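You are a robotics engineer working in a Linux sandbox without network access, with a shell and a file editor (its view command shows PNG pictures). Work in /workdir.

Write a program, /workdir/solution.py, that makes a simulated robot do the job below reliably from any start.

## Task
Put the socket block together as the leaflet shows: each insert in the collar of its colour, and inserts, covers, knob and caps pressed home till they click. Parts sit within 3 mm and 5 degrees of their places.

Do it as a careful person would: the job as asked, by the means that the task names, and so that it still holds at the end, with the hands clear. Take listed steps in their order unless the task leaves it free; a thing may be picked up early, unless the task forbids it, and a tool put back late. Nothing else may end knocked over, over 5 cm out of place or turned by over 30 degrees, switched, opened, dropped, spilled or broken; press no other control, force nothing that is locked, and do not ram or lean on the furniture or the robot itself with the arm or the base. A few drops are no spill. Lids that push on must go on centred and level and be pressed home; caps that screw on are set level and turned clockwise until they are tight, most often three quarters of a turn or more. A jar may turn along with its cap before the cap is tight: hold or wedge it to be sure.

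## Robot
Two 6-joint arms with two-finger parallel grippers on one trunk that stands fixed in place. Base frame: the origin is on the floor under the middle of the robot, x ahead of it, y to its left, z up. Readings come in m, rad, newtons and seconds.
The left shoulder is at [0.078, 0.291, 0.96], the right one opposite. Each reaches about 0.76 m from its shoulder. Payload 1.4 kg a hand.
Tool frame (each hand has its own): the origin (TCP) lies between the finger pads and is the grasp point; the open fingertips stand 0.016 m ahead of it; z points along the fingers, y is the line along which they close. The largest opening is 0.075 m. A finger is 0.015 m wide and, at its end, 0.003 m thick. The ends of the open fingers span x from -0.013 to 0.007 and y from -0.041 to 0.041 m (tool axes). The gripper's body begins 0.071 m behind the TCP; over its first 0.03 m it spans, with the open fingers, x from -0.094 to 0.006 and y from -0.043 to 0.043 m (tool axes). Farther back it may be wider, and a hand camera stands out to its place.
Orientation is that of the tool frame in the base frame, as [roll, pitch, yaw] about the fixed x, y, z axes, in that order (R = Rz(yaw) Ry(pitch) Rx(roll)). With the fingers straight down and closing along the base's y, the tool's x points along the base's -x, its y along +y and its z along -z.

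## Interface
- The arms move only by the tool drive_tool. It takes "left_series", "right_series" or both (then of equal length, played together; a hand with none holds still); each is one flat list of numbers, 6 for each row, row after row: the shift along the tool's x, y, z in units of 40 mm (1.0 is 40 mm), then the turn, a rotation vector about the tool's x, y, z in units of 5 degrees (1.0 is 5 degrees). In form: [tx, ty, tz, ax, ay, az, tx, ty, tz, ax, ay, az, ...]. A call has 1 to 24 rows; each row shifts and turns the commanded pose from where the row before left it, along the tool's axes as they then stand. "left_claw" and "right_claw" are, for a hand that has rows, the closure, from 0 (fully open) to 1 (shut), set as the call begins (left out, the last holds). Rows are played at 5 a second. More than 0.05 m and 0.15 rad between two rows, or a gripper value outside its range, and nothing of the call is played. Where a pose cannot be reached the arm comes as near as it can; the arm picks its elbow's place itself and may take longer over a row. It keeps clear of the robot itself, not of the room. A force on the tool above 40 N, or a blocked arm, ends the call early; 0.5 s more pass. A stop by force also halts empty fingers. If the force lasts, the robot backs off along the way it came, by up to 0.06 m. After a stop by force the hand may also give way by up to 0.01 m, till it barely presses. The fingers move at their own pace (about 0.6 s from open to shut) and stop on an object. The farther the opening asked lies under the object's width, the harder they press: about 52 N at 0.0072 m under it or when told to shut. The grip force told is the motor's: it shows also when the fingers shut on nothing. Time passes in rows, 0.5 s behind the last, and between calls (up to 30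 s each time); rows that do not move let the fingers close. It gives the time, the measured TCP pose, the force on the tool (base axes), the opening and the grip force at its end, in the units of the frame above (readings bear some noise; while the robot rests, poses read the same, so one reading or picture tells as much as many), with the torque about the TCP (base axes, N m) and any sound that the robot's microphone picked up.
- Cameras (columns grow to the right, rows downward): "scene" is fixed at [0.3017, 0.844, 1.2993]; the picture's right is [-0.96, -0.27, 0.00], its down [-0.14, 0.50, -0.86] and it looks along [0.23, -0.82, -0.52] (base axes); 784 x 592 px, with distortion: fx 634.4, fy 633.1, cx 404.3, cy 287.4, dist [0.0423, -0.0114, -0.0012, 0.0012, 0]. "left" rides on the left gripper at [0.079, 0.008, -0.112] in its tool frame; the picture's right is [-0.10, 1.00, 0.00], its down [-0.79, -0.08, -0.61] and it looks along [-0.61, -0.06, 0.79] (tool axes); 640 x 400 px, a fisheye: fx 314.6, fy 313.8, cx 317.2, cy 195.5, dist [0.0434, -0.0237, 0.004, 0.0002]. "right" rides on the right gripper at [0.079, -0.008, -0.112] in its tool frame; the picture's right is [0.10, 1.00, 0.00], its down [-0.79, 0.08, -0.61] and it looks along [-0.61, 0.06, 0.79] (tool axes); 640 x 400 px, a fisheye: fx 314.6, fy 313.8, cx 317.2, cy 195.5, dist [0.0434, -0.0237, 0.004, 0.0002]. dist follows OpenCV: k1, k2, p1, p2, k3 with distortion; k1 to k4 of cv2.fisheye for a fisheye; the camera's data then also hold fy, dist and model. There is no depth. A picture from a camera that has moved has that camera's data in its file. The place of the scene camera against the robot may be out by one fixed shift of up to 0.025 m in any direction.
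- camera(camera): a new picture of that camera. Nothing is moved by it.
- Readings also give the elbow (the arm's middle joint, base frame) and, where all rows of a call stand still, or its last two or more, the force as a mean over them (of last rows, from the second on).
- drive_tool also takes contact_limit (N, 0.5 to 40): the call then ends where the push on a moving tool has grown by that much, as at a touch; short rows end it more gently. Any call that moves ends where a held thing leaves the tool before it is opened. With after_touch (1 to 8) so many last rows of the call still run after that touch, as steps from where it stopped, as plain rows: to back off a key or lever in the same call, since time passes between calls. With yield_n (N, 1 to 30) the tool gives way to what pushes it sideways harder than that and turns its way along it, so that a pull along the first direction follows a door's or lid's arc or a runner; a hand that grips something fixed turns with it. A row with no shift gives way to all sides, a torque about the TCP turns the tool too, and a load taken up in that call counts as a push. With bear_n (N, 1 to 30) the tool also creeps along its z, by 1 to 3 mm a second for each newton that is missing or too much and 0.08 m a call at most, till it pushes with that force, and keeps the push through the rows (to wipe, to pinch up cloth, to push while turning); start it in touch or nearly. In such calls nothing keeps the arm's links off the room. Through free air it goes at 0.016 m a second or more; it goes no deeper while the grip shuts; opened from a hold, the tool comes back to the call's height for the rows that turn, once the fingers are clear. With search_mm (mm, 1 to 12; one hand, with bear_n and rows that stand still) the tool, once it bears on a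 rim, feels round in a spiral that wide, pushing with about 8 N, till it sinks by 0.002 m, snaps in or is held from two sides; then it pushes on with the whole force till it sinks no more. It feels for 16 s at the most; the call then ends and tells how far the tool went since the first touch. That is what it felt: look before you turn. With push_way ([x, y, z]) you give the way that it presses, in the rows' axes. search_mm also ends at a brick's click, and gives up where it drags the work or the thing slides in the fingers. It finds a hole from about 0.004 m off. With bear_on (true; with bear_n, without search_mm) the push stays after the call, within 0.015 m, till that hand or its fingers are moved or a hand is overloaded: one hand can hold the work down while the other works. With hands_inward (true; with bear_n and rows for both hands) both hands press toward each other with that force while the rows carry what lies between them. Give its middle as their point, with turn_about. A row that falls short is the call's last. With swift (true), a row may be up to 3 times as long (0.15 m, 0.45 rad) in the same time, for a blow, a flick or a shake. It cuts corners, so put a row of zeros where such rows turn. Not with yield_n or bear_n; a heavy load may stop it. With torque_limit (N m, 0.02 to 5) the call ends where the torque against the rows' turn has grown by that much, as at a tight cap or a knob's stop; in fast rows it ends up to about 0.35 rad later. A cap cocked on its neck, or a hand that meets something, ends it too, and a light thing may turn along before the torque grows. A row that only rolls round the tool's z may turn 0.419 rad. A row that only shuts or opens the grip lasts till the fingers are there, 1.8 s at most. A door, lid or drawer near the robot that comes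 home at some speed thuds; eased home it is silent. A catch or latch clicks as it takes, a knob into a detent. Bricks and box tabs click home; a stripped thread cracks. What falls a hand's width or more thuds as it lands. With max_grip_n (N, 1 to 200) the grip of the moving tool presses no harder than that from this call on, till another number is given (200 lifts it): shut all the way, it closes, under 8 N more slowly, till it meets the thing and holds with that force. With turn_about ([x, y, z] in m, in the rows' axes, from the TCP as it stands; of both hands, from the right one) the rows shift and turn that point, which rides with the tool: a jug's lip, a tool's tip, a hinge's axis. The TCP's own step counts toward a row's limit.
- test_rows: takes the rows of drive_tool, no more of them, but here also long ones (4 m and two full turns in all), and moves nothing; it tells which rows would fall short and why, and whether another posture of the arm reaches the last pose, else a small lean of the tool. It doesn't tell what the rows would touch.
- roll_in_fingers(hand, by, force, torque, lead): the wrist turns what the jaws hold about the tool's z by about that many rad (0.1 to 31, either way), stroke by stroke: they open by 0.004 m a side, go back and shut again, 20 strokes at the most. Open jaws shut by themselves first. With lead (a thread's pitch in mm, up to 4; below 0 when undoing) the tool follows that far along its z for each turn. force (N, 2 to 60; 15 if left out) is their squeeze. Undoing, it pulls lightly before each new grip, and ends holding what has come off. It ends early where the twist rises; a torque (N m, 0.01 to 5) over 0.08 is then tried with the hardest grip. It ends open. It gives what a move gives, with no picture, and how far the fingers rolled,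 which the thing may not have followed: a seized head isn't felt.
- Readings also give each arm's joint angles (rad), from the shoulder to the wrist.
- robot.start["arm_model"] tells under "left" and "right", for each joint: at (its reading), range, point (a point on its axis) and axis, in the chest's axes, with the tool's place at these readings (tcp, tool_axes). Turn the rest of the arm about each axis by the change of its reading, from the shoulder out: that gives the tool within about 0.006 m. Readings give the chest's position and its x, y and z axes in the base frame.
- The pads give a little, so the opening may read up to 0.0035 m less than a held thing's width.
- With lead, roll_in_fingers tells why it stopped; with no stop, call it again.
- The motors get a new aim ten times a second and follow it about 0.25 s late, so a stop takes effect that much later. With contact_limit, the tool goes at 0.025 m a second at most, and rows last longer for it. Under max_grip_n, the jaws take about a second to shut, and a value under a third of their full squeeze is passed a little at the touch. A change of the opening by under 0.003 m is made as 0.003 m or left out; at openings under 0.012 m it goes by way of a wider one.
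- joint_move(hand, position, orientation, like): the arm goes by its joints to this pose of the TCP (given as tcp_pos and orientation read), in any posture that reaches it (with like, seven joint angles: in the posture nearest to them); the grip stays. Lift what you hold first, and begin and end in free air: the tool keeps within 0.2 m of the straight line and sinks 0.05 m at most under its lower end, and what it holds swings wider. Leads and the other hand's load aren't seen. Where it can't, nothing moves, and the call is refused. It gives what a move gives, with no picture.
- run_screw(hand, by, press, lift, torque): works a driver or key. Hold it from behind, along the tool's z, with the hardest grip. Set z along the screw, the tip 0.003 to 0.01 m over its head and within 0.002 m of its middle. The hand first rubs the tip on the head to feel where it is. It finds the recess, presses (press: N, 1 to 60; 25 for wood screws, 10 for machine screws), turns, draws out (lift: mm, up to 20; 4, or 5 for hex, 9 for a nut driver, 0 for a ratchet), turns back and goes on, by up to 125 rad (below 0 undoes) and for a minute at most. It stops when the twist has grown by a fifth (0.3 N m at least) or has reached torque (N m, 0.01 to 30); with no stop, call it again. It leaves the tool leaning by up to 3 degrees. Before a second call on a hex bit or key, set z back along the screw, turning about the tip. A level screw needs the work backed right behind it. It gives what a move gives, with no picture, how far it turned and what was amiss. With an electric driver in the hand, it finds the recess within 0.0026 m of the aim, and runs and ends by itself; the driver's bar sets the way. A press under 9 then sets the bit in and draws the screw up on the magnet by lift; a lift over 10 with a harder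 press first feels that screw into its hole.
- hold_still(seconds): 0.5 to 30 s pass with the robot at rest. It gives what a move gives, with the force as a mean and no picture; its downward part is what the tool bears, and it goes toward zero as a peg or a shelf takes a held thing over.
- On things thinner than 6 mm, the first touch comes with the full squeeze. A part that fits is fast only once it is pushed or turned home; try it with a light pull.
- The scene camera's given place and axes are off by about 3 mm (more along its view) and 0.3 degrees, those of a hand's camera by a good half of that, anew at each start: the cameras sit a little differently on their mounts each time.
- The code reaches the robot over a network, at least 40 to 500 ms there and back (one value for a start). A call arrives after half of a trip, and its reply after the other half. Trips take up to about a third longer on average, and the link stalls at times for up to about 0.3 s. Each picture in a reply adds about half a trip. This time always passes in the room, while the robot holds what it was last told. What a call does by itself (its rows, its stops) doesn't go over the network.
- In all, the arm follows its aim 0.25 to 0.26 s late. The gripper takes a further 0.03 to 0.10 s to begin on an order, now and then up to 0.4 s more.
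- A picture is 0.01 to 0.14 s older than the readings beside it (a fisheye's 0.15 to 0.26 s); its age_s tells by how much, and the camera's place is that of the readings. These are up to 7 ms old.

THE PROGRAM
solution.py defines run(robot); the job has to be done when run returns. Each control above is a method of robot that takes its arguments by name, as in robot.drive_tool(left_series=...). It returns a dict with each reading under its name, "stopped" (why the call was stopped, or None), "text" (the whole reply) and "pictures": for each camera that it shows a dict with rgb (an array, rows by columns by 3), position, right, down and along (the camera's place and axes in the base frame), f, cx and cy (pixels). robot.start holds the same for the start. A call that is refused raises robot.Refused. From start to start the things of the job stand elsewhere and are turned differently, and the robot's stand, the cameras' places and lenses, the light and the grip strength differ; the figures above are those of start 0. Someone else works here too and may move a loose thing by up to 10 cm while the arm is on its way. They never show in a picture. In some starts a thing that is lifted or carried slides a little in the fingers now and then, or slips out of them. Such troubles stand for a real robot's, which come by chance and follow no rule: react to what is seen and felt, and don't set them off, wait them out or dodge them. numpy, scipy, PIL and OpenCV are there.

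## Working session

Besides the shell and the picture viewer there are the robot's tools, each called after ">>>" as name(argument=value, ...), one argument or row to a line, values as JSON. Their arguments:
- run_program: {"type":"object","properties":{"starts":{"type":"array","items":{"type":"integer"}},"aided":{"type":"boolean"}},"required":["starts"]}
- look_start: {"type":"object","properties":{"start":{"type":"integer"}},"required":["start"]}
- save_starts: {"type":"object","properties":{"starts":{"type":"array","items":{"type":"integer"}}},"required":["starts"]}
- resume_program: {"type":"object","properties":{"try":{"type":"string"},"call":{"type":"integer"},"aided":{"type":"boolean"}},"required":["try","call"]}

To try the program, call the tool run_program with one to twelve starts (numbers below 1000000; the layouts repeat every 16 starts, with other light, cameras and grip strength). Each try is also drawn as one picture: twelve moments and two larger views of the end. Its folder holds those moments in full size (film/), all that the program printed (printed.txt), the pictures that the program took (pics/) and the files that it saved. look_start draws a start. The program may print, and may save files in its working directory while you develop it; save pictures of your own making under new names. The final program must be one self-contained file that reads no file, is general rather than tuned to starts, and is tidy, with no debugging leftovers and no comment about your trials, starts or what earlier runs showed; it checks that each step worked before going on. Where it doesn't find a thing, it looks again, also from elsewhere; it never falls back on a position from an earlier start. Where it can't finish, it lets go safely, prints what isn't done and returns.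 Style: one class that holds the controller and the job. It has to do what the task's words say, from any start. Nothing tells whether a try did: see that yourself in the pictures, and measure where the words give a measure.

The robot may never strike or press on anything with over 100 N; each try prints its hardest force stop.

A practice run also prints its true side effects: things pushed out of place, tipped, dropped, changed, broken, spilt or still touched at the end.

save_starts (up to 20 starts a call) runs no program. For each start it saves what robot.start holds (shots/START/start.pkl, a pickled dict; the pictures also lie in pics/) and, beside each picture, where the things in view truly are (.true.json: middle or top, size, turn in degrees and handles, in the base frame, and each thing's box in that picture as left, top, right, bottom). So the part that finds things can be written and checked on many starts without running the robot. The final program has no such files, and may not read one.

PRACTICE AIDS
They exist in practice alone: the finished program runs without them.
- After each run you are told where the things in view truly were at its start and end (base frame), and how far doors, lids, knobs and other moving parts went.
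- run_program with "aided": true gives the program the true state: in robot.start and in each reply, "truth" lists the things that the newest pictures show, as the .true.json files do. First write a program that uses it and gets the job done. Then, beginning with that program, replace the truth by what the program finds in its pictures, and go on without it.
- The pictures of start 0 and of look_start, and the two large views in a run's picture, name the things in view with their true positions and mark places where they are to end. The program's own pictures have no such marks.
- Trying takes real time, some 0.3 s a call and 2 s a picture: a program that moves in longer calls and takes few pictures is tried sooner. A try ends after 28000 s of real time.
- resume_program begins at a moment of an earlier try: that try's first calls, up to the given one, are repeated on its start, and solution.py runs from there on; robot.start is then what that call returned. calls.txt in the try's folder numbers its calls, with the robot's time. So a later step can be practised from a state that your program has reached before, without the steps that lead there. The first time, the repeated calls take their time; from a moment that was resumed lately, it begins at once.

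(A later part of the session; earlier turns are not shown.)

```bash
cd /workdir && ls && wc -l src/*.py
```

```text
__pycache__
build.sh
core.py
dev.log
devlib.py
dims.py
ed.py
lg.sh
off.py
old_core.py
pics
runs
shots
solution.py
src
start0
sv.py
t1.py
t10.py
t11.py
t12.py
t13.py
t14.py
t15.py
t16.py
t17.py
t18.py
t19.py
t2.py
t20.py
t21.py
t22.py
t23.py
t24.py
t3.py
t4.py
t5.py
t6.py
t7.py
t8.py
t9.py
tools_truth.py
v
vs.py
vv.py
   41 src/dev_base.py
   23 src/dev_collect.py
   12 src/dev_e1.py
   10 src/dev_e2.py
   24 src/dev_e3.py
   27 src/dev_e4.py
   23 src/dev_e5.py
    5 src/dev_e6.py
   22 src/dev_e7.py
   20 src/dev_e8.py
   33 src/dev_exp.py
   19 src/dev_id.py
   63 src/p0_head.py
  113 src/p1_shape.py
   73 src/p1b_parts.py
  174 src/p2_view.py
  128 src/p3_find.py
  155 src/p4_arm.py
  107 src/p5_plan.py
  120 src/p6_job.py
  236 src/p7_work.py
 1428 total
```

```bash
cd /workdir && cat src/p0_head.py src/p1_shape.py src/p1b_parts.py
```

```text
"""Puts the socket block together: inserts, frame, covers, knob and caps, in the leaflet's order."""
import itertools
from types import SimpleNamespace as Record

import cv2
import numpy as np
from scipy.sparse import csr_matrix
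from scipy.spatial import ConvexHull
from scipy.spatial.transform import Rotation

MM = 0.001
DEG = np.pi / 180
EX, EY, EZ = np.eye(3)
HANDS = ("left", "right")


# ---------------------------------------------------------------- poses (4 x 4 matrices)

def unit(v):
    return v / (np.linalg.norm(v, axis=-1, keepdims=True) + 1e-12)


def rot(vector):
    return cv2.Rodrigues(np.asarray(vector, float))[0]


def rotvec(matrix):
    return Rotation.from_matrix(matrix[:3, :3]).as_rotvec()


def pose(place=(0, 0, 0), turn=np.eye(3)):
    out = np.eye(4)
    out[:3, :3], out[:3, 3] = turn, place
    return out


def spin(axis, degrees):
    return pose(turn=rot(axis * degrees * DEG))


def inv(p):
    return pose(-p[:3, :3].T @ p[:3, 3], p[:3, :3].T)


def carry(p, points):
    """The points, given in the frame of pose p (or of a stack of poses), in the outer frame."""
    return points @ np.swapaxes(p[..., :3, :3], -1, -2) + p[..., None, :3, 3]


def moved(p, shift):
    return pose(p[:3, 3] + shift, p[:3, :3])


def gap(a, b):
    """Distance and angle between two poses."""
    cosine = (np.sum(a[:3, :3] * b[:3, :3]) - 1) / 2
    return np.linalg.norm(a[:3, 3] - b[:3, 3]), np.arccos(np.clip(cosine, -1, 1))


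def swing(a, b):
    """The smallest rotation that takes direction a to direction b."""
    axis = np.cross(a, b)
    return rot(unit(axis) * np.arctan2(np.linalg.norm(axis), a @ b))


# ---------------------------------------------------------------- shapes (drawn in mm)

PLAIN, RED, BLUE, DARK, WHITE, BRASS, GREY, BROWN = range(8)
# The way in RGB in which each paint stands out from what is around it.
TONES = np.array([[0, 0, 0], [.82, -.55, -.27], [-.75, 0, .75], [-.58, -.58, -.58], [0, 0, 0],
                  [.5, .3, -.8], [0, 0, 0], [.7, 0, -.7]], np.float32)


def oblong(length, width, z, x=0.0, y=0.0, corner=0.0):
    """Outline of a level rectangle, anticlockwise, with its corners rounded."""
    points = []
    for k, (sx, sy) in enumerate([(1, 1), (-1, 1), (-1, -1), (1, -1)]):
        for a in np.pi / 2 * (k + (np.linspace(0, 1, 3) if corner else np.zeros(1))):
            points.append([x + sx * (length / 2 - corner) + corner * np.cos(a),
                           y + sy * (width / 2 - corner) + corner * np.sin(a), z])
    return np.array(points) * MM


def circle(diameter, z, x=0.0, y=0.0, sides=24):
    a = np.arange(sides) * 2 * np.pi / sides
    radius = diameter / 2 / np.cos(np.pi / sides) ** 0.7
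    return np.c_[x + radius * np.cos(a), y + radius * np.sin(a), np.full(sides, z)] * MM


def hull_planes(*outlines):
    """The convex solid round the points, as rows (normal, offset) that are negative inside."""
    return np.unique(np.round(ConvexHull(np.vstack(outlines)).equations, 5), axis=0)


def edge(a, b, face1, face2, paint, outward=None):
    return "edge", np.r_[a, b, face1, face2, unit(face1 + face2) if outward is None else outward, paint]


def dots(points, face, paint):
    return [("spot", np.r_[p, face, paint]) for p in points]


def solid(*outlines):
    return [("solid", np.vstack(outlines))]


def walls(outlines, paint, foot=-EZ, crown=EZ, hole=False):
    """The edges of the walls through a stack of outlines. `foot` and `crown` are the faces that they end at, if any."""
    normals = [unit(np.cross(np.roll(low, -1, 0) - low, high - low)) * (-1 if hole else 1)
               for low, high in zip(outlines, outlines[1:])]
    out = []
    for i in range(len(outlines[0])):
        j = (i + 1) % len(outlines[0])
        faces = [foot] + [normal[i] for normal in normals] + [crown]
        out += [edge(outline[i], outline[j], under, over, paint)
                for outline, under, over in zip(outlines, faces, faces[1:]) if under is not None and over is not None]
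        out += [edge(low[j], high[j], normal[i], normal[j], paint)
                for low, high, normal in zip(outlines, outlines[1:], normals)
                if not hole and np.linalg.norm(high[j] - low[j]) > 4.5 * MM]
    return out


def block(outlines, paint, foot=-EZ, crown=EZ):
    """A convex solid through a stack of outlines, with spots of its paint on the ends and on the tallest wall."""
    out = solid(*outlines) + walls(outlines, paint, foot, crown)
    for outline, face in [(outlines[-1], EZ)] + [(outlines[0], -EZ)] * int(foot is not None and foot[2] < 0):
        corners = outline[len(outline) // 8::len(outline) // 4]
        ring = np.vstack([corners, (corners + np.roll(corners, 1, 0)) / 2]) - outline.mean(0)
        out += dots(outline.mean(0) + 0.8 * ring, face, paint)
    low, high = max(zip(outlines, outlines[1:]), key=lambda pair: pair[1][0, 2] - pair[0][0, 2])
    middle = (low + high) / 2
    for i, (a, b) in enumerate(zip(middle, np.roll(middle, -1, 0))):
        shares = (0.2, 0.5, 0.8) if np.linalg.norm(b - a) > 10 * MM else (0.5,) * (i % 2 == 0 and len(low) > 12)
        out += dots([a + s * (b - a) for s in shares], unit(np.cross(b - a, high[i] - low[i])), paint)
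    return out


def bevelled(length, width, low, high, under=0.0, over=0.0, corner=0.0):
    """The outlines of a slab, or of a disc if no width is given, with its lower and upper rims bevelled."""
    levels = [(under, low)] * int(under > 0) + [(0, low + under), (0, high - over)] + [(over, high)] * int(over > 0)
    if width is None:
        return [circle(length - 2 * cut, z, sides=24 if length > 10 else 12) for cut, z in levels]
    return [oblong(length - 2 * cut, width - 2 * cut, z, corner=corner and max(corner - cut, 0.2)) for cut, z in levels]


def mark(outline, face, paint):
    """A patch of paint, or a hole, on a face."""
    out = []
    for a, b in zip(outline, np.roll(outline, -1, 0)):
        side = unit(np.cross(b - a, face))
        out.append(edge(a, b, face, face, paint, side * np.sign(side @ (a - outline.mean(0)))))
    return out


def shifted(pieces, shift):
    moves = {"edge": np.r_[shift, shift, np.zeros(10)], "spot": np.r_[shift, np.zeros(4)], "solid": shift}
    return [(kind, data + moves[kind]) for kind, data in pieces]


def make_shape(step, pieces):
    """A rigid thing as edge samples to match (`step` mm apart), spots of known paint and convex solids."""
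    rows = []
    for line in (data for kind, data in pieces if kind == "edge"):
        a, b = line[:3], line[3:6]
        count = max(1, int(round(np.linalg.norm(b - a) / (step * MM))))
        rows += [np.r_[a + (k + 0.5) / count * (b - a), unit(b - a), line[6:]] for k in range(count)]
    rows = np.array(rows)
    spots = np.array([data for kind, data in pieces if kind == "spot" and data[6] == rows[0, 15]])
    solids = [data for kind, data in pieces if kind == "solid"]
    at, along, face1, face2, outward = np.split(rows[:, :15], 5, axis=1)
    bend = np.sum(face1 * face2, 1)
    low, high = np.vstack(solids).min(0), np.vstack(solids).max(0)
    return Record(at=at, along=along, face1=face1, face2=face2, outward=outward, paint=rows[:, 15].astype(int),
                  flat=bend > 0.9999, sharp=bend < 0.75, spot_at=spots[:, :3], spot_face=spots[:, 3:6],
                  solids=[hull_planes(s) for s in solids],
                  points=np.vstack(solids), middle=(low + high) / 2, half=(high - low) / 2)


PITCH, HOLE_X, BOX_TOP, COLLAR_TOP = 71.0, 129.0, 47.0, 51.0
COLLAR_PAINTS = (RED, DARK, BLUE)


def box_pieces(length=289.4, width=88.0, top=BOX_TOP, collar=51.7, inner=(46.5, 40.7), hole=18.0, flange=8.1,
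               label=(45.8, 11.6, 33.8), hole_x=HOLE_X):
    out = block(bevelled(length, width, flange, top, corner=6), GREY, None) + block(bevelled(320, 104, 0, flange), GREY, None)
    for x, paint in zip((-PITCH, 0, PITCH), COLLAR_PAINTS):
        outer = [oblong(collar, collar, z, x) for z in (top, COLLAR_TOP)]
        out += solid(*outer) + walls(outer, paint, EZ)
        out += walls([oblong(*inner, z, x) for z in (top, COLLAR_TOP)], PLAIN, None, hole=True)
        out += mark(oblong(label[0], label[1], -width / 2, x, label[2])[:, [0, 2, 1]], -EY, paint)
    return out + [p for x in (-hole_x, hole_x) for p in mark(circle(hole, top, x, sides=12), EZ, DARK)]


def board_pieces():
    out = block(bevelled(500, 280, 0, 12), BROWN, None)
    for y in (-92, -23.5, 47.5, 116):
        out += solid(*[oblong(60, 8, z, -208, y) for z in (12, 22)])
    for y in (-25, 45):
        out += solid(*[circle(26, z, 215, y, 12) for z in (12, 23)])
    return out


def insert_pieces(paint, body=(46.0, 40.0, 31.0), head=(38.0, 30.0), under=1.5, over=1.75, pad=(6.2, 10.2, 10.0), top=43.0):
    out = block(bevelled(*body[:2], 0, body[2], under), paint) + block(bevelled(*head, body[2], top, 0, over), paint, EZ)
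    return out + [p for x in (-pad[2], pad[2]) for p in mark(oblong(*pad[:2], top, x), EZ, BRASS)]


def frame_pieces(window=53.0, low=0.6, high=6.4):
    out = walls(bevelled(222, 80, low, high, corner=5), WHITE)
    for x in (-PITCH, 0, PITCH):
        out += walls([oblong(window, window, z, x) for z in (low, high)], WHITE, hole=True)
    bars = [(218, 13.5, 0, y) for y in (-33.25, 33.25)] + [(18, 53, x, 0) for x in (-35.5, 35.5)]
    for length, width, x, y in bars + [(13.5, 53, x, 0) for x in (-104.25, 104.25)]:
        out += solid(oblong(length, width, low, x, y), oblong(length, width, high, x, y))
        for z, face in ((low, -EZ), (high, EZ)):
            out += dots(np.array([[x + k * (length - 13) / 2, y + k * (width - 13) / 2, z] for k in (-.8, 0, .8)]) * MM,
                        face, WHITE)
    return out


def cover_base(height, crown=None):
    """A cover's rounded lower part, with the recess for an insert's head in its underside."""
    return block(bevelled(56, 56, 0, height, corner=2.6), WHITE, crown=crown) + mark(oblong(38.6, 30.6, 0), -EZ, DARK)


def switch_cover_pieces():
    return cover_base(8) + block(bevelled(56, 56, 8, 16, 0, 1.5), WHITE, None) + mark(oblong(14, 4, 16), EZ, RED)


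def socket_cover_pieces(height=20.5, floor=10.4):
    out = [p for p in cover_base(height, EZ) if p[0] != "solid"] + solid(*bevelled(56, 56, 0, floor, corner=2.6))
    for length, width, x, y in [(54, 8.5, 0, -23.7), (54, 8.5, 0, 23.7), (8.5, 54, -23.7, 0), (8.5, 54, 23.7, 0)]:
        out += solid(oblong(length, width, floor, x, y), oblong(length, width, height, x, y))
    out += mark(circle(38.5, height), EZ, PLAIN)
    return out + [p for x in (-9.5, 9.5) for p in mark(circle(4.5, floor, x, sides=8), EZ, DARK)]


def timer_cover_pieces(height=14.1):
    out = cover_base(8) + block(bevelled(56, 56, 8, height), WHITE, None)
    out += block(bevelled(5.7, None, height, 24, 0, 1.2), BRASS, EZ)
    return out + [p for k in range(12) for p in mark(carry(spin(EZ, 30 * k), oblong(4.6, 1.9, height, 21)), EZ, BLUE)]


def knob_pieces(diameter=27.5, height=16.6, over=0.0, hole=8.0):
    return block(bevelled(diameter, None, 0, height, 0, over), BLUE) + mark(circle(hole, 0, sides=12), -EZ, DARK)


def cap_pieces(head=23.9, stem=17.6, neck=10.0, height=22.0, under=1.5, over=2.0):
    return block(bevelled(head, None, neck, height, 0, over), DARK) + block(bevelled(stem, None, 0, neck, under), DARK)
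```

```bash
cd /workdir && cat src/p2_view.py src/p3_find.py
```

```text
# ---------------------------------------------------------------- matching shapes in a hand camera's picture

def ray_hits(solids, points, eye, grow=0.0):
    """Whether a solid lies between each point and the eye, and whether one lies behind the point."""
    before = np.zeros(points.shape[:-1], bool)
    behind = before.copy()
    for planes in solids:
        here = points @ planes[:, :3].T + planes[:, 3] - grow
        slope = eye @ planes[:, :3].T + planes[:, 3] - grow - here
        cut = -here / np.where(np.abs(slope) < 1e-9, 1e-9, slope)
        enter = np.where(slope <= -1e-9, cut, -np.inf).max(-1)
        leave = np.where(slope > -1e-9, cut, np.inf).min(-1)
        before |= np.maximum(enter, 0) < np.minimum(leave, 1)
        behind |= enter < np.minimum(leave, 0)
    return before, behind


def placed(solids, p, grow=0.0):
    """Convex solids carried into the outer frame by pose p."""
    return [(planes - [0, 0, 0, grow]) @ inv(p) for planes in solids]


def camera_pose(picture):
    axes = np.array([picture[k] for k in ("right", "down", "along")], float).T
    return pose(picture["position"], Rotation.from_matrix(axes).as_matrix())


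def make_view(picture, camera, screens):
    """A picture, the pose of its camera, and the solids (the hand) that stand in its way."""
    raw = picture["rgb"].astype(np.float32)
    fine = cv2.GaussianBlur(raw, (0, 0), 0.8)
    return Record(rgb=picture["rgb"], fine=fine, soft=cv2.GaussianBlur(raw, (0, 0), 1.5), screens=screens,
                  eye=camera[:3, 3], axes=camera[:3, :3], dist=np.array(picture["dist"], float),
                  focal=np.array([picture["f"], picture["fy"]]), centre=np.array([picture["cx"], picture["cy"]]),
                  level=float(np.median(fine[:200])) + 4,
                  grain=max(0.5, 2.2 * float(np.median(np.abs(np.diff(fine[:150], axis=1))))))


def bent(view, angle):
    k, square = view.dist, angle * angle
    return angle * (1 + square * (k[0] + square * (k[1] + square * (k[2] + square * k[3]))))


def pixels(view, points):
    local = (points - view.eye) @ view.axes
    off = np.hypot(local[..., 0], local[..., 1]) + 1e-12
    angle = np.minimum(np.arctan2(off, local[..., 2]), 1.5)
    return local[..., :2] * (bent(view, angle) / off)[..., None] * view.focal + view.centre


def in_picture(view, where, margin=4):
    size = np.array(view.rgb.shape[1::-1])
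    return ((where > margin) & (where < size - margin)).all(-1) & (np.linalg.norm(where - view.centre, axis=-1) < 345)


def sample(image, where):
    flat = where.reshape(-1, 2).astype(np.float32)
    grid = np.resize(flat, (len(flat) // 512 + 1, 512, 2))
    values = cv2.remap(image, grid, None, cv2.INTER_LINEAR, borderMode=cv2.BORDER_REPLICATE)
    return values.reshape(grid.shape[0] * 512, -1)[:len(flat)].reshape(*where.shape[:-1], -1)


def turned(poses, h, vectors):
    return np.einsum("nij,nj->ni", poses[h, :3, :3], vectors)


def eye_in(view, poses):
    return np.einsum("hji,hj->hi", poses[:, :3, :3], view.eye - poses[:, :3, 3])


def showing_edges(view, shape, poses, screens=()):
    """The edge samples that show at each pose: pose index, sample index, and whether the paint ends there."""
    eye = eye_in(view, poses)
    sight = unit(eye[:, None] - shape.at)
    one, two = np.sum(sight * shape.face1, -1), np.sum(sight * shape.face2, -1)
    border = (one > 0) != (two > 0)
    shows = border | shape.sharp & (np.minimum(one, two) > 0.1) | shape.flat & (one > 0.12)
    h, i = np.nonzero(shows & (np.abs(np.sum(sight * shape.along, -1)) < 0.97))
    hidden, backed = ray_hits(shape.solids, shape.at[i], eye[h], -0.25 * MM)
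    points = turned(poses, h, shape.at[i]) + poses[h, :3, 3]
    hidden |= ray_hits(view.screens + list(screens), points, view.eye)[0]
    keep = ~hidden & in_picture(view, pixels(view, points))
    painted = shape.flat[i] | border[h, i] & (~backed | (shape.paint[i] != shape.paint[0]))
    return h[keep], i[keep], painted[keep]


def match_edges(view, shape, poses, h, i, painted, reach):
    """Seeks each sample's edge up to `reach` pixels to its sides: how far off it is, and how sure."""
    points = turned(poses, h, shape.at[i]) + poses[h, :3, 3]
    along = turned(poses, h, shape.along[i])
    across = unit(np.cross(points - view.eye, along))
    across *= np.where(np.sum(across * turned(poses, h, shape.outward[i]), 1) < 0, -1, 1)[:, None]
    here = pixels(view, points)
    way = (pixels(view, points + 0.1 * MM * across) - here) / (0.1 * MM)
    lag = 2 if reach > 4 else 4
    steps = np.arange(-reach - 1, reach + 1.01, 2 / lag)
    line = here[:, None] + steps[:, None] * unit(way)[:, None]
    if reach > 4:
        colour = sample(view.soft, line)
    else:
        side = unit(pixels(view, points + 0.1 * MM * along) - here)[:, None]
        colour = sum(sample(view.fine, line + k * side) for k in (-2, 0, 2)) / 3
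    fall = colour[:, :-lag] - colour[:, lag:]
    agree = np.einsum("nsc,nc->ns", fall, TONES[shape.paint[i]] * painted[:, None])
    size = np.sqrt(np.einsum("nsc,nsc->ns", fall, fall))
    size = np.maximum(size + 1.5 * np.minimum(agree, 0), 0) + np.maximum(agree, 0)
    size /= 2 * view.grain + 0.04 * colour.mean((1, 2))[:, None]
    steps = steps[lag // 2 + 1:-lag // 2 - 1]
    left, mid, right = size[:, :-2], size[:, 1:-1], size[:, 2:]
    sure = np.where((mid >= left) & (mid > right), mid * mid / (mid * mid + 2.0), 0)
    sure *= (mid / (size.max(1, keepdims=True) + 1e-6)) ** 0.35
    best = np.arange(len(h)), np.argmax(sure * np.exp(-0.5 * (steps / (0.6 * reach)) ** 2), 1)
    between = (right[best] - left[best]) / (2 * mid[best] - left[best] - right[best] + 1e-6)
    return Record(points=points, across=across, scale=np.linalg.norm(way, axis=1), sure=sure[best],
                  off=steps[best[1]] + np.clip(between, -1, 1) / lag)


def ties(shift, turn):
    """Weights that hold a fit to its first guess, from how far (m, rad; per axis) that may be out."""
    return np.diag(1 / np.r_[np.ones(3) * shift, np.ones(3) * turn] ** 2)


def fit(view, shape, poses, reaches=(8, 6, 4, 3, 2, 2), tie=ties(10 * MM, 15 * DEG), screens=()):
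    """Moves each pose till the shape's edges lie on those of the picture."""
    poses = np.array(poses, float).reshape(-1, 4, 4)
    first = poses.copy()
    for reach in reaches:
        h, i, painted = showing_edges(view, shape, poses, screens)
        if not len(h):
            break
        found = match_edges(view, shape, poses, h, i, painted, reach)
        pivots = carry(poses, shape.middle[None])[:, 0]
        rows = np.c_[found.across, np.cross(found.points - pivots[h], found.across)] * found.scale[:, None]
        drift = np.c_[pivots - carry(first, shape.middle[None])[:, 0],
                      Rotation.from_matrix(poses[:, :3, :3] @ np.swapaxes(first[:, :3, :3], 1, 2)).as_rotvec()]
        member = csr_matrix((np.ones(len(h)), (h, np.arange(len(h)))), shape=(len(poses), len(h)))
        step, spread = np.zeros((len(poses), 6)), 0.25 * reach
        for width in (3, 1.5, 1):
            rest = (found.off - np.sum(rows * step[h], 1)) / (width * spread)
            weighted = rows * (found.sure / (1 + rest ** 2) ** 2 / (2 * spread) ** 2)[:, None]
            normal = (member @ (weighted[:, :, None] * rows[:, None]).reshape(-1, 36)).reshape(-1, 6, 6) + tie
            step = np.linalg.solve(normal, (member @ (weighted * found.off[:, None]) - drift @ tie)[..., None])[..., 0]
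        poses[:, :3, :3] = Rotation.from_rotvec(step[:, 3:]).as_matrix() @ poses[:, :3, :3]
        poses[:, :3, 3] = pivots + step[:, :3] - poses[:, :3, :3] @ shape.middle
    return poses


def support(view, shape, poses, screens=(), tight=1.0):
    """For each pose, the share of its showing edges that the picture bears out, and how many show."""
    poses = np.array(poses, float).reshape(-1, 4, 4)
    h, i, painted = showing_edges(view, shape, poses, screens)
    if not len(h):
        return np.zeros(len(poses)), np.zeros(len(poses))
    found = match_edges(view, shape, poses, h, i, painted, 3)
    weight = np.where(painted, 1.0 + shape.flat[i], 0.5)
    total = np.bincount(h, weight, len(poses))
    borne = np.bincount(h, weight * found.sure * np.exp(-0.5 * (found.off / tight) ** 2), len(poses))
    return borne / (total + 2), total


def scatter(view, guess, count, spread):
    """A guess, and others like it that are out by some `spread` degrees as the camera sees them."""
    turns = Rotation.from_rotvec(np.random.default_rng(count).normal(0, spread * DEG, (count, 3))).as_matrix()
    return np.array([guess] + [pose(view.eye, turn) @ pose(-view.eye) @ guess for turn in turns])


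def best_fit(view, thing, guesses, tie=ties(15 * MM, 6 * DEG), screens=(), reaches=(12, 8, 6, 4, 3)):
    """The pose that the picture bears out best, starting from these guesses, and how well it does."""
    poses = fit(view, thing.rough, guesses, reaches, tie, screens)
    scores, counts = support(view, thing.rough, poses, screens)
    best = fit(view, thing.shape, poses[np.argmax(scores * counts ** 0.3)], (3, 2, 2, 2), tie, screens)
    return best[0], support(view, thing.shape, best, screens)[0][0]


# ---------------------------------------------------------------- finding things by their paint

TABLE_TOP, BOARD_THICK = 0.74, 0.012
CELL = 3 * MM
FIELD = np.stack(np.meshgrid(np.arange(0.16, 0.78, CELL), np.arange(-0.54, 0.58, CELL), [TABLE_TOP]), -1)[:, :, 0]


def paint_shares(view, colours):
    """How well each colour passes for each of the paints, from 0 to 1."""
    r, g, b = np.moveaxis(np.log(colours + 4), -1, 0)
    light, tint = np.log((colours.mean(-1) + 4) / view.level), np.abs(r - b - 0.1)
    margins = [1 + 0 * r, np.minimum(r - g, r - 2 * g + b) - 0.25, b - r - 0.2, np.minimum(-0.25 * light - 0.08, 0.45 - tint),
               np.minimum(0.4 * light - 0.1, 0.25 - tint), g - b - 0.2, np.minimum(light + 0.9, 0.3 - tint),
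               np.minimum(r - b - 0.38, 0.55 - r + g)]
    return 0.5 + 0.5 * np.tanh(np.stack(margins, -1) / 0.12)


def in_sight(view, points, screens=()):
    return in_picture(view, pixels(view, points)) & ~ray_hits(view.screens + list(screens), points, view.eye)[0]


def overhead(views, surface, screens=()):
    """A map of the paints on a surface over the field, as the views show it on average."""
    total, weights = 0, 0.1
    for view in views:
        shows = cv2.resize(in_sight(view, surface[::3, ::3], screens).astype(np.float32), surface.shape[1::-1]) > 0.99
        weight = (shows * np.minimum(0.35 / np.linalg.norm(surface - view.eye, axis=-1), 1) ** 3)[..., None]
        total, weights = total + weight * paint_shares(view, sample(view.soft, pixels(view, surface))), weights + weight
    return (total / weights).astype(np.float32)


def likely_places(paints, shape, count, allowed=True):
    """The cells of a map where a patch of the shape's paint has about its outline, best first, each with its yaw."""
    radius = np.linalg.norm(shape.half[:2])
    reach = np.arange(-int(radius / CELL) - 4, int(radius / CELL) + 5) * CELL
    cells = np.stack(np.meshgrid(reach, reach, [-0.01]), -1)[:, :, 0]
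    inner, outer = (ray_hits(shape.solids, cells, 100 * EZ, grow)[0] for grow in (0, 9 * MM))
    ring = outer & ~inner
    stencil = (inner / inner.sum() - ring / max(ring.sum(), inner.sum())).astype(np.float32)
    yaws = np.arange(0, 180, min(0.012 / radius / DEG, 30))
    turns = [cv2.getRotationMatrix2D((len(reach) // 2,) * 2, -yaw, 1) for yaw in yaws]
    fits = np.array([cv2.filter2D(paints[..., shape.paint[0]], -1, cv2.warpAffine(stencil, turn, stencil.shape))
                     for turn in turns])
    best = fits.max(0) * allowed
    peaks = np.argwhere((best >= cv2.dilate(best, np.ones((7, 7)))) & (best > max(0.08, 0.25 * best.max())))
    return [(tuple(cell), yaws[fits[:, cell[0], cell[1]].argmax()]) for cell in peaks[np.argsort(-best[tuple(peaks.T)])[:count]]]


def box_guesses(view):
    """Poses of the box that put its red and blue collars on patches of those colours."""
    surface = FIELD + (BOARD_THICK + COLLAR_TOP * MM) * EZ
    paints, patches = overhead([view], surface), []
    for paint in (RED, BLUE):
        stats = cv2.connectedComponentsWithStats((paints[..., paint] > 0.3).astype(np.uint8))[2][1:]
        patches.append([surface[y + high // 2, x + wide // 2] for x, y, wide, high, area in stats if area > 10])
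    return [pose((red + blue) / 2, swing(EX, unit(blue - red))) @ pose(-COLLAR_TOP * MM * EZ)
            for red, blue in itertools.product(*patches) if abs(np.linalg.norm(blue - red) - 2 * PITCH * MM) < 0.025]


def paint_match(view, shape, poses, screens=()):
    """For each pose, how well the picture has the shape's paint at its spots."""
    eye = eye_in(view, poses)
    h, i = np.nonzero(np.sum(unit(eye[:, None] - shape.spot_at) * shape.spot_face, -1) > 0.2)
    points = turned(poses, h, shape.spot_at[i]) + poses[h, :3, 3]
    shows = in_sight(view, points, screens) & ~ray_hits(shape.solids, shape.spot_at[i], eye[h], -0.25 * MM)[0]
    shaded = (shape.paint[0] == WHITE) & (turned(poses, h, shape.spot_face[i])[:, 2] < 0.7)
    shares = paint_shares(view, sample(view.fine, pixels(view, points)))
    right = np.where(shaded, shares[:, GREY], shares[:, shape.paint[0]])
    return np.bincount(h, shows * right, len(poses)) / (np.bincount(h, shows, len(poses)) + 0.2)


def evidence(view, thing, shape, poses, screens=()):
    """For each pose, how much of the picture speaks for the thing lying so, and the most that could."""
    shares, counts = support(view, shape, poses, screens)
    lean = np.max([poses[:, 2, :3] @ rest[2, :3] for rest in thing.rests], axis=0)
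    usual = 1 - 0.05 * (1 - poses[:, 2, 2]) - 0.08 * np.minimum((1 - lean) / 0.03, 1)
    return counts * (shares - 0.3) / 0.7 * np.sqrt(paint_match(view, shape, poses, screens)) * usual, counts


def resting(shape, turn, spot):
    """The pose of a shape that lies turned this way with its middle over a spot of the floor."""
    middle = turn[:3, :3] @ shape.middle
    return moved(turn, spot - [middle[0], middle[1], (shape.points @ turn[2, :3]).min()])


def jostled(shape, poses, count, shift, degrees):
    """Each pose `count` times over, shifted and tilted at random about the shape's middle."""
    out = np.repeat(poses, count, 0)
    noise = np.random.default_rng(len(out)).normal(size=(len(out), 6)) * np.r_[shift, shift, shift / 2, [degrees * DEG] * 3]
    middles = carry(out, shape.middle[None])[:, 0] + noise[:, :3]
    out[:, :3, :3] = Rotation.from_rotvec(noise[:, 3:]).as_matrix() @ out[:, :3, :3]
    out[:, :3, 3] = middles - out[:, :3, :3] @ shape.middle
    return out


def search(view, thing, guesses, screens):
    """The few best poses of a thing in a view, each of another lie, from guesses that may be well out."""
    shape, tie = thing.rough, ties(np.array([15, 15, 4]) * MM, 12 * DEG)
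    kept = np.zeros((0, 4, 4))
    for _ in range(3):
        poses = np.vstack([kept, fit(view, shape, guesses, (8, 5, 3, 3), tie, screens)])
        poses = poses[np.argsort(-evidence(view, thing, shape, poses, screens)[0])]
        kept = []
        while len(poses) and len(kept) < 4:
            kept.append(poses[0])
            alike = np.einsum("hij,tij->ht", poses[:, :3, :3], (poses[0] @ thing.turns)[:, :3, :3]).max(1)
            poses = poses[alike < 1 + 2 * np.cos(25 * DEG)]
        kept = np.array(kept)
        guesses = jostled(shape, kept, 5, 3 * MM, 9)
    return kept


def recognise(views, thing, guesses, screens=()):
    """The pose near the guesses that the nearest views bear out best, with the evidence for it and its score."""
    spots = carry(guesses[0], thing.rough.spot_at)
    worth = np.array([in_sight(view, spots, screens).mean() ** 3 / np.linalg.norm(spots.mean(0) - view.eye) for view in views])
    chosen = [views[k] for k in np.argsort(-worth)[:3] if worth[k] >= 0.25 * worth.max()]
    poses = np.vstack([search(view, thing, guesses, screens) for view in chosen[:2]])
    fits = np.array([fit(view, thing.shape, poses, (6, 4, 3, 2), ties(4 * MM, 4 * DEG), screens) for view in chosen])
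    gains, counts = np.swapaxes([evidence(view, thing, thing.shape, p, screens) for view, p in zip(chosen, fits)], 0, 1)
    k = gains.sum(0).argmax()
    weights = np.maximum(gains[:, k], 1) ** 2
    middle = np.average(carry(fits[:, k], thing.shape.middle[None])[:, 0], 0, weights)
    turn = Rotation.from_matrix(fits[:, k, :3, :3]).mean(weights).as_matrix()
    return Record(pose=pose(middle - turn @ thing.shape.middle, turn), gain=gains[:, k].mean(),
                  score=gains[:, k].sum() / (counts[:, k].sum() + 0.1 * len(thing.shape.at) * 0 + 1))
```

```bash
cd /workdir && cat src/p1b_parts.py | tail -5 >/dev/null; cat build.sh; cat src/p4_arm.py src/p5_plan.py
```

```text
#!/bin/bash
cat /workdir/src/p[0-9]*.py "$@" > /workdir/solution.py; python3 -m py_compile /workdir/solution.py


# ---------------------------------------------------------------- the arm and the hand

SHOULDER_OUT, UPPER_ARM, FOREARM, WRIST = 0.02, 0.264, np.array([0.245, 0, 0.06]), 0.074
TCP_FROM_WRIST = np.array([0.044, 0, 0.1663])
JOINT_LOW = np.array([-2.5, -1.53, 0.6, -1.53, -1.53, -2.05])
JOINT_HIGH = np.array([2.5, 2.05, 3.05, 1.53, 1.53, 2.05])
STIFFNESS = np.array([80.0, 80, 80, 10, 10, 10])  # N m per rad that a joint's command leads it by
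DRAG = np.array([0.22, 0.7, 0.45, 0.4, 0.38, 0.35]) * DEG  # what a moving joint trails its command by
LEAST_BEND = JOINT_LOW[2] - np.arctan2(FOREARM[2], FOREARM[0])  # a straighter elbow can snap through
STRETCH = (UPPER_ARM + np.linalg.norm(FOREARM)) * np.cos(LEAST_BEND / 2)
FULL_OPENING = 0.075
# Sections of a finger in mm: z, x of its flared edge, thickness. Its straight edge is at x = 7.
FINGER = np.array([[16, -8, 3], [8, -11, 3.5], [0, -14, 5], [-12, -19, 7.5], [-25, -26, 10], [-37, -36, 14],
                   [-48, -49, 17], [-58, -67, 21], [-68, -94, 24]], float)
CAMERA_AT = np.array([0.079, 0, -0.112])


def about(axis, angles):
    return Rotation.from_rotvec(np.multiply.outer(angles, axis)).as_matrix()


def chain(root, q):
    """For an arm that stands at pose `root` with joint angles q (one set or many): the tool's pose, and each
    joint's point and axis."""
    q = np.asarray(q, float)
    base = root[:3, :3] @ about(EZ, q[..., 0])
    upper = base @ about(EY, q[..., 1])
    fore = upper @ about(EY, q[..., 2] - np.pi / 2)
    link = fore @ about(EY, q[..., 3])
    hand = link @ about(EZ, q[..., 4]) @ rot(EY * np.pi / 2) @ about(EZ, q[..., 5])
    shoulder = root[:3, 3] + SHOULDER_OUT * base[..., 0]
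    elbow = shoulder + UPPER_ARM * upper[..., 2]
    cuff = elbow + fore @ FOREARM
    wrist = cuff + WRIST * link[..., 0]
    tool = np.broadcast_to(np.eye(4), q.shape[:-1] + (4, 4)).copy()
    tool[..., :3, :3], tool[..., :3, 3] = hand, wrist + hand @ TCP_FROM_WRIST
    points = np.stack([root[:3, 3] + 0 * wrist, shoulder, elbow, cuff, wrist, wrist], -2)
    return tool, points, np.stack([base[..., 2]] + [base[..., 1]] * 3 + [link[..., 2], hand[..., 2]], -2)


def jacobian(root, q, point):
    _, points, axes = chain(root, q)
    return np.vstack([np.cross(axes, point - points).T, axes.T])


def solve_joints(root, tool):
    """Joint angles for tool poses (as near as the arm gets), and the room left to its limits in metres."""
    tool = inv(root) @ tool
    hand = tool[..., :3, :3]
    wrist = tool[..., :3, 3] - hand @ TCP_FROM_WRIST
    q = np.zeros(tool.shape[:-2] + (6,))
    q[..., 0] = np.arctan2(wrist[..., 1], wrist[..., 0])
    local = np.swapaxes(about(EZ, q[..., 0]), -1, -2) @ hand
    pitch = np.arctan2(-local[..., 2, 2], local[..., 0, 2])
    q[..., 4] = np.arcsin(np.clip(local[..., 1, 2], -1, 1))
    q[..., 5] = np.arctan2(local[..., 1, 0], local[..., 1, 1])
    out = np.hypot(wrist[..., 0], wrist[..., 1]) - SHOULDER_OUT - WRIST * np.cos(pitch)
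    up = wrist[..., 2] + WRIST * np.sin(pitch)
    span, fore = np.hypot(out, up), np.linalg.norm(FOREARM)
    bend = np.arccos(np.clip((span ** 2 - UPPER_ARM ** 2 - fore ** 2) / (2 * UPPER_ARM * fore), -1, np.cos(LEAST_BEND)))
    q[..., 1] = np.arctan2(out, up) - np.arctan2(fore * np.sin(bend), UPPER_ARM + fore * np.cos(bend))
    q[..., 2] = bend + np.arctan2(FOREARM[2], FOREARM[0])
    q[..., 3] = pitch - q[..., 1] - q[..., 2] + np.pi / 2
    limits = np.minimum(q - JOINT_LOW, JOINT_HIGH - q)[..., [0, 1, 3, 4, 5]].min(-1)
    return np.clip(q, JOINT_LOW, JOINT_HIGH), np.minimum(STRETCH - span, 0.15 * limits)


def finger_points(opening, rows=slice(None)):
    """Points on the skin of the two fingers, in the tool's frame."""
    fingers = []
    for side in (-1, 1):
        fingers.append(np.array([[x, side * (opening / 2 / MM + y), z] for z, flare, thick in FINGER[rows]
                                 for x in np.linspace(7, flare, 3 if z > -30 else 5) for y in (0, thick)]) * MM)
    return fingers


def hand_points(opening):
    """Points on the whole hand: fingers, body, motor and the camera on its stalk."""
    body = [[x, y, z] for x in (-96, -68, -40, -13, 14) for y in (-48, -24, 0, 24, 48) for z in (-70, -95)]
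    motor = [[-44 + 34 * np.cos(a), 34 * np.sin(a), z] for a in np.arange(8) * np.pi / 4 for z in (-125, -160)]
    camera = [[86 + x, y, -121 + z] for x, z in ((19, 0), (-19, 0), (0, 19), (0, -19), (13, 13)) for y in (-22, 0, 22)]
    stalk = [[x, y, -117] for x in (15, 35, 55) for y in (-10, 10)]
    return np.vstack(finger_points(opening) + [np.array(body + motor + camera + stalk) * MM])


def hand_screens(opening):
    """Convex solids, in the tool's frame, that cover the hand where its camera sees it."""
    solids = [hull_planes(f) for rows in (slice(0, 5), slice(4, 9)) for f in finger_points(opening + 2 * MM, rows)]
    return placed(solids + [hull_planes(oblong(110, 110, -66, -41), oblong(110, 110, -130, -41))], np.eye(4), 1.2 * MM)


def finger_outline():
    """The edges of the open fingers that stand out against the table in the hand's own camera."""
    heights = (12, 6, 0, -8, -16, -25, -34, -42)
    thick, flare = (2.5, 3.6, 4.7, 6.0, 8.1, 12.0, 15.7, 19.1), (-8.1, -13.5, -18.6, -23.5, -28.5, -34.1)
    pieces = dots([CAMERA_AT], EZ, PLAIN) + solid(oblong(1, 1, -200), oblong(1, 1, -201))
    for side in (-1, 1):
        for line in (np.array([[7, side * (37.5 + y), z] for y, z in zip(thick, heights)]) * MM,
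                     np.array([[x, side * 37.5, z] for x, z in zip(flare, heights)]) * MM):
            pieces += [edge(a, b, EX, EX, PLAIN) for a, b in zip(line, line[1:])]
    shape = make_shape(2, pieces)
    shape.middle = CAMERA_AT
    return shape


def camera_mount(picture, tool):
    """Where a hand's camera truly sits in the tool's frame, from how it sees the open fingers; and how sure that is."""
    told = inv(tool) @ camera_pose(picture)
    view, shape = make_view(picture, told, []), finger_outline()
    guesses = [pose(np.array(shift) * MM) for shift in itertools.product((-2.5, 0, 2.5), repeat=3)]
    poses = fit(view, shape, guesses, (8, 6, 4, 3, 2, 2), ties(4 * MM, 0.15 * DEG))
    scores = support(view, shape, poses)[0]
    return inv(poses[scores.argmax()]) @ told, scores.max()


def hand_turn(heading, lean):
    """The tool's axes with the fingers down, leant forward by `lean` and facing `heading` (degrees)."""
    return rot(EZ * heading * DEG) @ rot(-EY * lean * DEG) @ np.diag([-1.0, 1, -1])


# ---------------------------------------------------------------- keeping clear

TRAVEL_FLOOR = TABLE_TOP + 0.085


def crate(p, middle, half):
    """An obstacle: a box with these half sizes round `middle` in the frame of pose p."""
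    return inv(p @ pose(middle)), np.asarray(half, float)


def outside(points, obstacle):
    """How far each point lies outside an obstacle; below zero within it."""
    frame, half = obstacle
    out = np.abs(points @ frame[:3, :3].T + frame[:3, 3]) - half
    return np.linalg.norm(np.maximum(out, 0), axis=-1) + np.minimum(out.max(-1), 0)


def clearance(points, crates, floor=TABLE_TOP):
    """The least distance from each set of points (last but one axis) to the floor and the obstacles."""
    sets = points.reshape(-1, *points.shape[-2:])
    least, middles = sets[..., 2].min(-1) - floor, sets.mean(1)
    radii = np.linalg.norm(sets - middles[:, None], axis=-1).max(1)
    for obstacle in crates:
        k = np.flatnonzero(outside(middles, obstacle) - radii < np.minimum(least, 0.03))
        least[k] = np.minimum(least[k], outside(sets[k], obstacle).min(-1))
    return least.reshape(points.shape[:-2])


def own_body(side):
    """The slab that the arms stand on, its mast, and the other arm where it waits."""
    return [crate(np.eye(4), (0.05, 0, 0.84), (0.135, 0.44, 0.045)), crate(np.eye(4), (0, 0, 1.2), (0.08, 0.06, 0.4)),
            crate(np.eye(4), (0.2, -0.47 * side, 1.1), (0.22, 0.17, 0.17)),
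            crate(np.eye(4), (0.06, 0.3 * side, 0.95), (0.075, 0.06, 0.1))]


# ---------------------------------------------------------------- the parts, and ways to hold them

PAD = np.array([-0.5, 0, 8.5]) * MM  # middle of a finger's 15 mm square end, in the tool's frame
TIP = np.array([7, 0, 16]) * MM  # the fingers' lowest edge when the hand leans forward
SIDE_RESTS = [spin(EX, 90), spin(EX, -90)]
END_RESTS = [spin(EY, 90), spin(EY, -90)]
UPRIGHT, UPSIDE_DOWN = np.eye(4), spin(EX, 180)


def make_grips(holds):
    """Tool poses in a part's frame. A hold is (heading, x, z, width, fitting), in degrees and mm.

    A hold for fitting keeps the fingers above z; any other has their ends centred there and comes from all round.
    """
    rows = []
    for heading, x, z, width, fitting in holds:
        for back, lean in itertools.product((0, 180), range(-40, 56, 5) if fitting else range(-180, 180, 10)):
            rise = 7.5 * (abs(np.cos(lean * DEG)) + abs(np.sin(lean * DEG))) * fitting
            tool = pose(np.array([x, 0, z + rise]) * MM, hand_turn(heading + back, lean)) @ pose(-PAD)
            rows.append((tool, width * MM, fitting))
    tools, widths, fitting = map(np.array, zip(*rows))
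    return Record(tool=tools, width=widths, fitting=fitting)


def make_thing(name, pieces, step=1.5, **facts):
    return Record(name=name, pieces=pieces, shape=make_shape(step, pieces), rough=make_shape(2.5 * step, pieces),
                  pose=None, **facts)


def make_part(name, pieces, seats, turns, holds, rests, joint, press):
    """A loose part; lengths in mm. `seats` are its places (x, z) on the box, and it looks the same in `turns` turns.

    `press` is the height on it where the fingertips push it home, and how far apart they stand for that.
    """
    return make_thing(name, pieces, seats=[pose((x * MM, 0, z * MM)) for x, z in seats], seat=None, done=False,
                      turns=np.array([spin(EZ, 360 * k / turns) for k in range(turns)]), grips=make_grips(holds),
                      rests=[UPRIGHT] + rests, joint=joint, press=np.array(press) * MM)


def make_joint(entry, depth, lip, slope, offset, yaw=0.0):
    """How a part meets the box, in mm and degrees.

    It meets the rim `entry` over its seat and is safely in at `depth` under that. Its corner at `lip` (x, y) goes in
    first, tilted by `slope` and set back by `offset` (inward for a peg, outward, below zero, for what goes over one).
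    """
    return Record(entry=entry * MM, depth=depth * MM, lip=np.array(lip) * MM, slope=np.array(slope) * DEG,
                  offset=np.array(offset) * MM, yaw=yaw * DEG)


def make_parts():
    """The parts in the order in which they go on."""
    parts, all_rests = [], SIDE_RESTS + END_RESTS + [UPSIDE_DOWN]
    for name, paint, x in (("socket", DARK, 0), ("switch", RED, -PITCH), ("timer", BLUE, PITCH)):
        holds = [(90, 0, 19, 46, True), (0, 0, 19, 40, True), (90, 0, 20, 46, False), (0, 0, 20, 40, False)]
        parts.append(make_part(name + " insert", insert_pieces(paint), [(x, 19)], 2, holds, all_rests,
                               make_joint(32, 14, (23, 20), (5.5, 6), (3.5, 3.5)), (43, 20)))
    parts.append(make_part("frame", frame_pieces(), [(0, BOX_TOP)], 2, [(90, 35.5, 2.5, 18, True)], [],
                           make_joint(4, 3, (97, 26), (2, 4), (-2, -3), 0.6), (7, 50)))
    for name, pieces, x, height in (("socket", socket_cover_pieces(), 0, 20.5), ("switch", switch_cover_pieces(), -PITCH, 16),
                                    ("timer", timer_cover_pieces(), PITCH, 14.1)):
        holds = [(heading, 0, z, 56, z < 5) for heading in (90, 0) for z in (4, 8)]
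        parts.append(make_part(name + " cover", pieces, [(x, 54)], 2, holds, all_rests,
                               make_joint(8, 4.5, (19, 15), (3, 4), (-2, -2)), (height, 44)))
    parts.append(make_part("knob", knob_pieces(), [(PITCH, 68.1)], 12, [(90, 0, 3.5, 27, True), (90, 0, 8.5, 27, False)],
                           SIDE_RESTS + [UPSIDE_DOWN], make_joint(9.9, 6, (0, 3), (0, 0), (0, 0)), (17, 6)))
    for _ in range(2):
        parts.append(make_part("cap", cap_pieces(), [(-HOLE_X, 37), (HOLE_X, 37)], 12,
                               [(90, 0, 10.5, 23, True), (90, 0, 15, 23, False)], SIDE_RESTS + [UPSIDE_DOWN],
                               make_joint(10, 6.5, (0, 8.5), (0, 9), (0, 2)), (22, 6)))
    return parts


def way_up(tools):
    """The way nearest to straight up that slides the fingers off what lies between them."""
    return unit(EZ - tools[..., :3, 1] * tools[..., 2:3, 1])


def hand_costs(arm, tools, opening, crates):
    """How awkward each tool pose is for the arm, or infinity where it cannot be had."""
    raised = tools.copy()
    raised[:, :3, 3] += 0.03 * way_up(tools)
    room = np.minimum(solve_joints(arm.root, tools)[1], solve_joints(arm.root, raised)[1])
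    costs, k = np.full(len(tools), np.inf), np.flatnonzero(room > 4 * MM)
    if len(k):
        points = hand_points(min(opening, FULL_OPENING))
        tip = points[:, 2] > -0.02
        near, far = (clearance(carry(tools[k], points[which]), crates + own_body(arm.side)) for which in (tip, ~tip))
        cost = (0.6 * (1 + tools[k, 2, 2]) + 1.5 * np.exp(-room[k] / 0.012) + 2 * tools[k, 2, 1] ** 2
                + 2 * np.exp(-np.abs(far) / 0.008) + 0.5 * np.exp(-np.abs(near) / 0.002))
        costs[k] = np.where((near > 0.5 * MM) & (far > 4 * MM), cost, np.inf)
    return costs


def grip_costs(arms, part, poses, crates, spare, usable=True):
    """For each pose of a part, and each arm and grip: its cost, and which of the part's like turns is best for it."""
    grips, variants = part.grips, (np.array(poses)[:, None] @ part.turns).reshape(-1, 4, 4)
    costs = np.full((len(variants), len(arms), len(grips.tool)), np.inf)
    level = np.abs(variants[:, 2, :3] @ grips.tool[:, :3, 1].T) < 0.62
    from_above = variants[:, 2, :3] @ grips.tool[:, :3, 2].T < -0.5
    for width in np.unique(grips.width):
        n, g = np.nonzero(level & from_above & usable & (grips.width == width))
        for a, arm in enumerate(arms if len(n) else []):
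            costs[n, a, g] = hand_costs(arm, variants[n] @ grips.tool[g], width + spare, crates)
    costs = costs.reshape(len(poses), len(part.turns), -1)
    return costs.min(1), costs.argmin(1)
```

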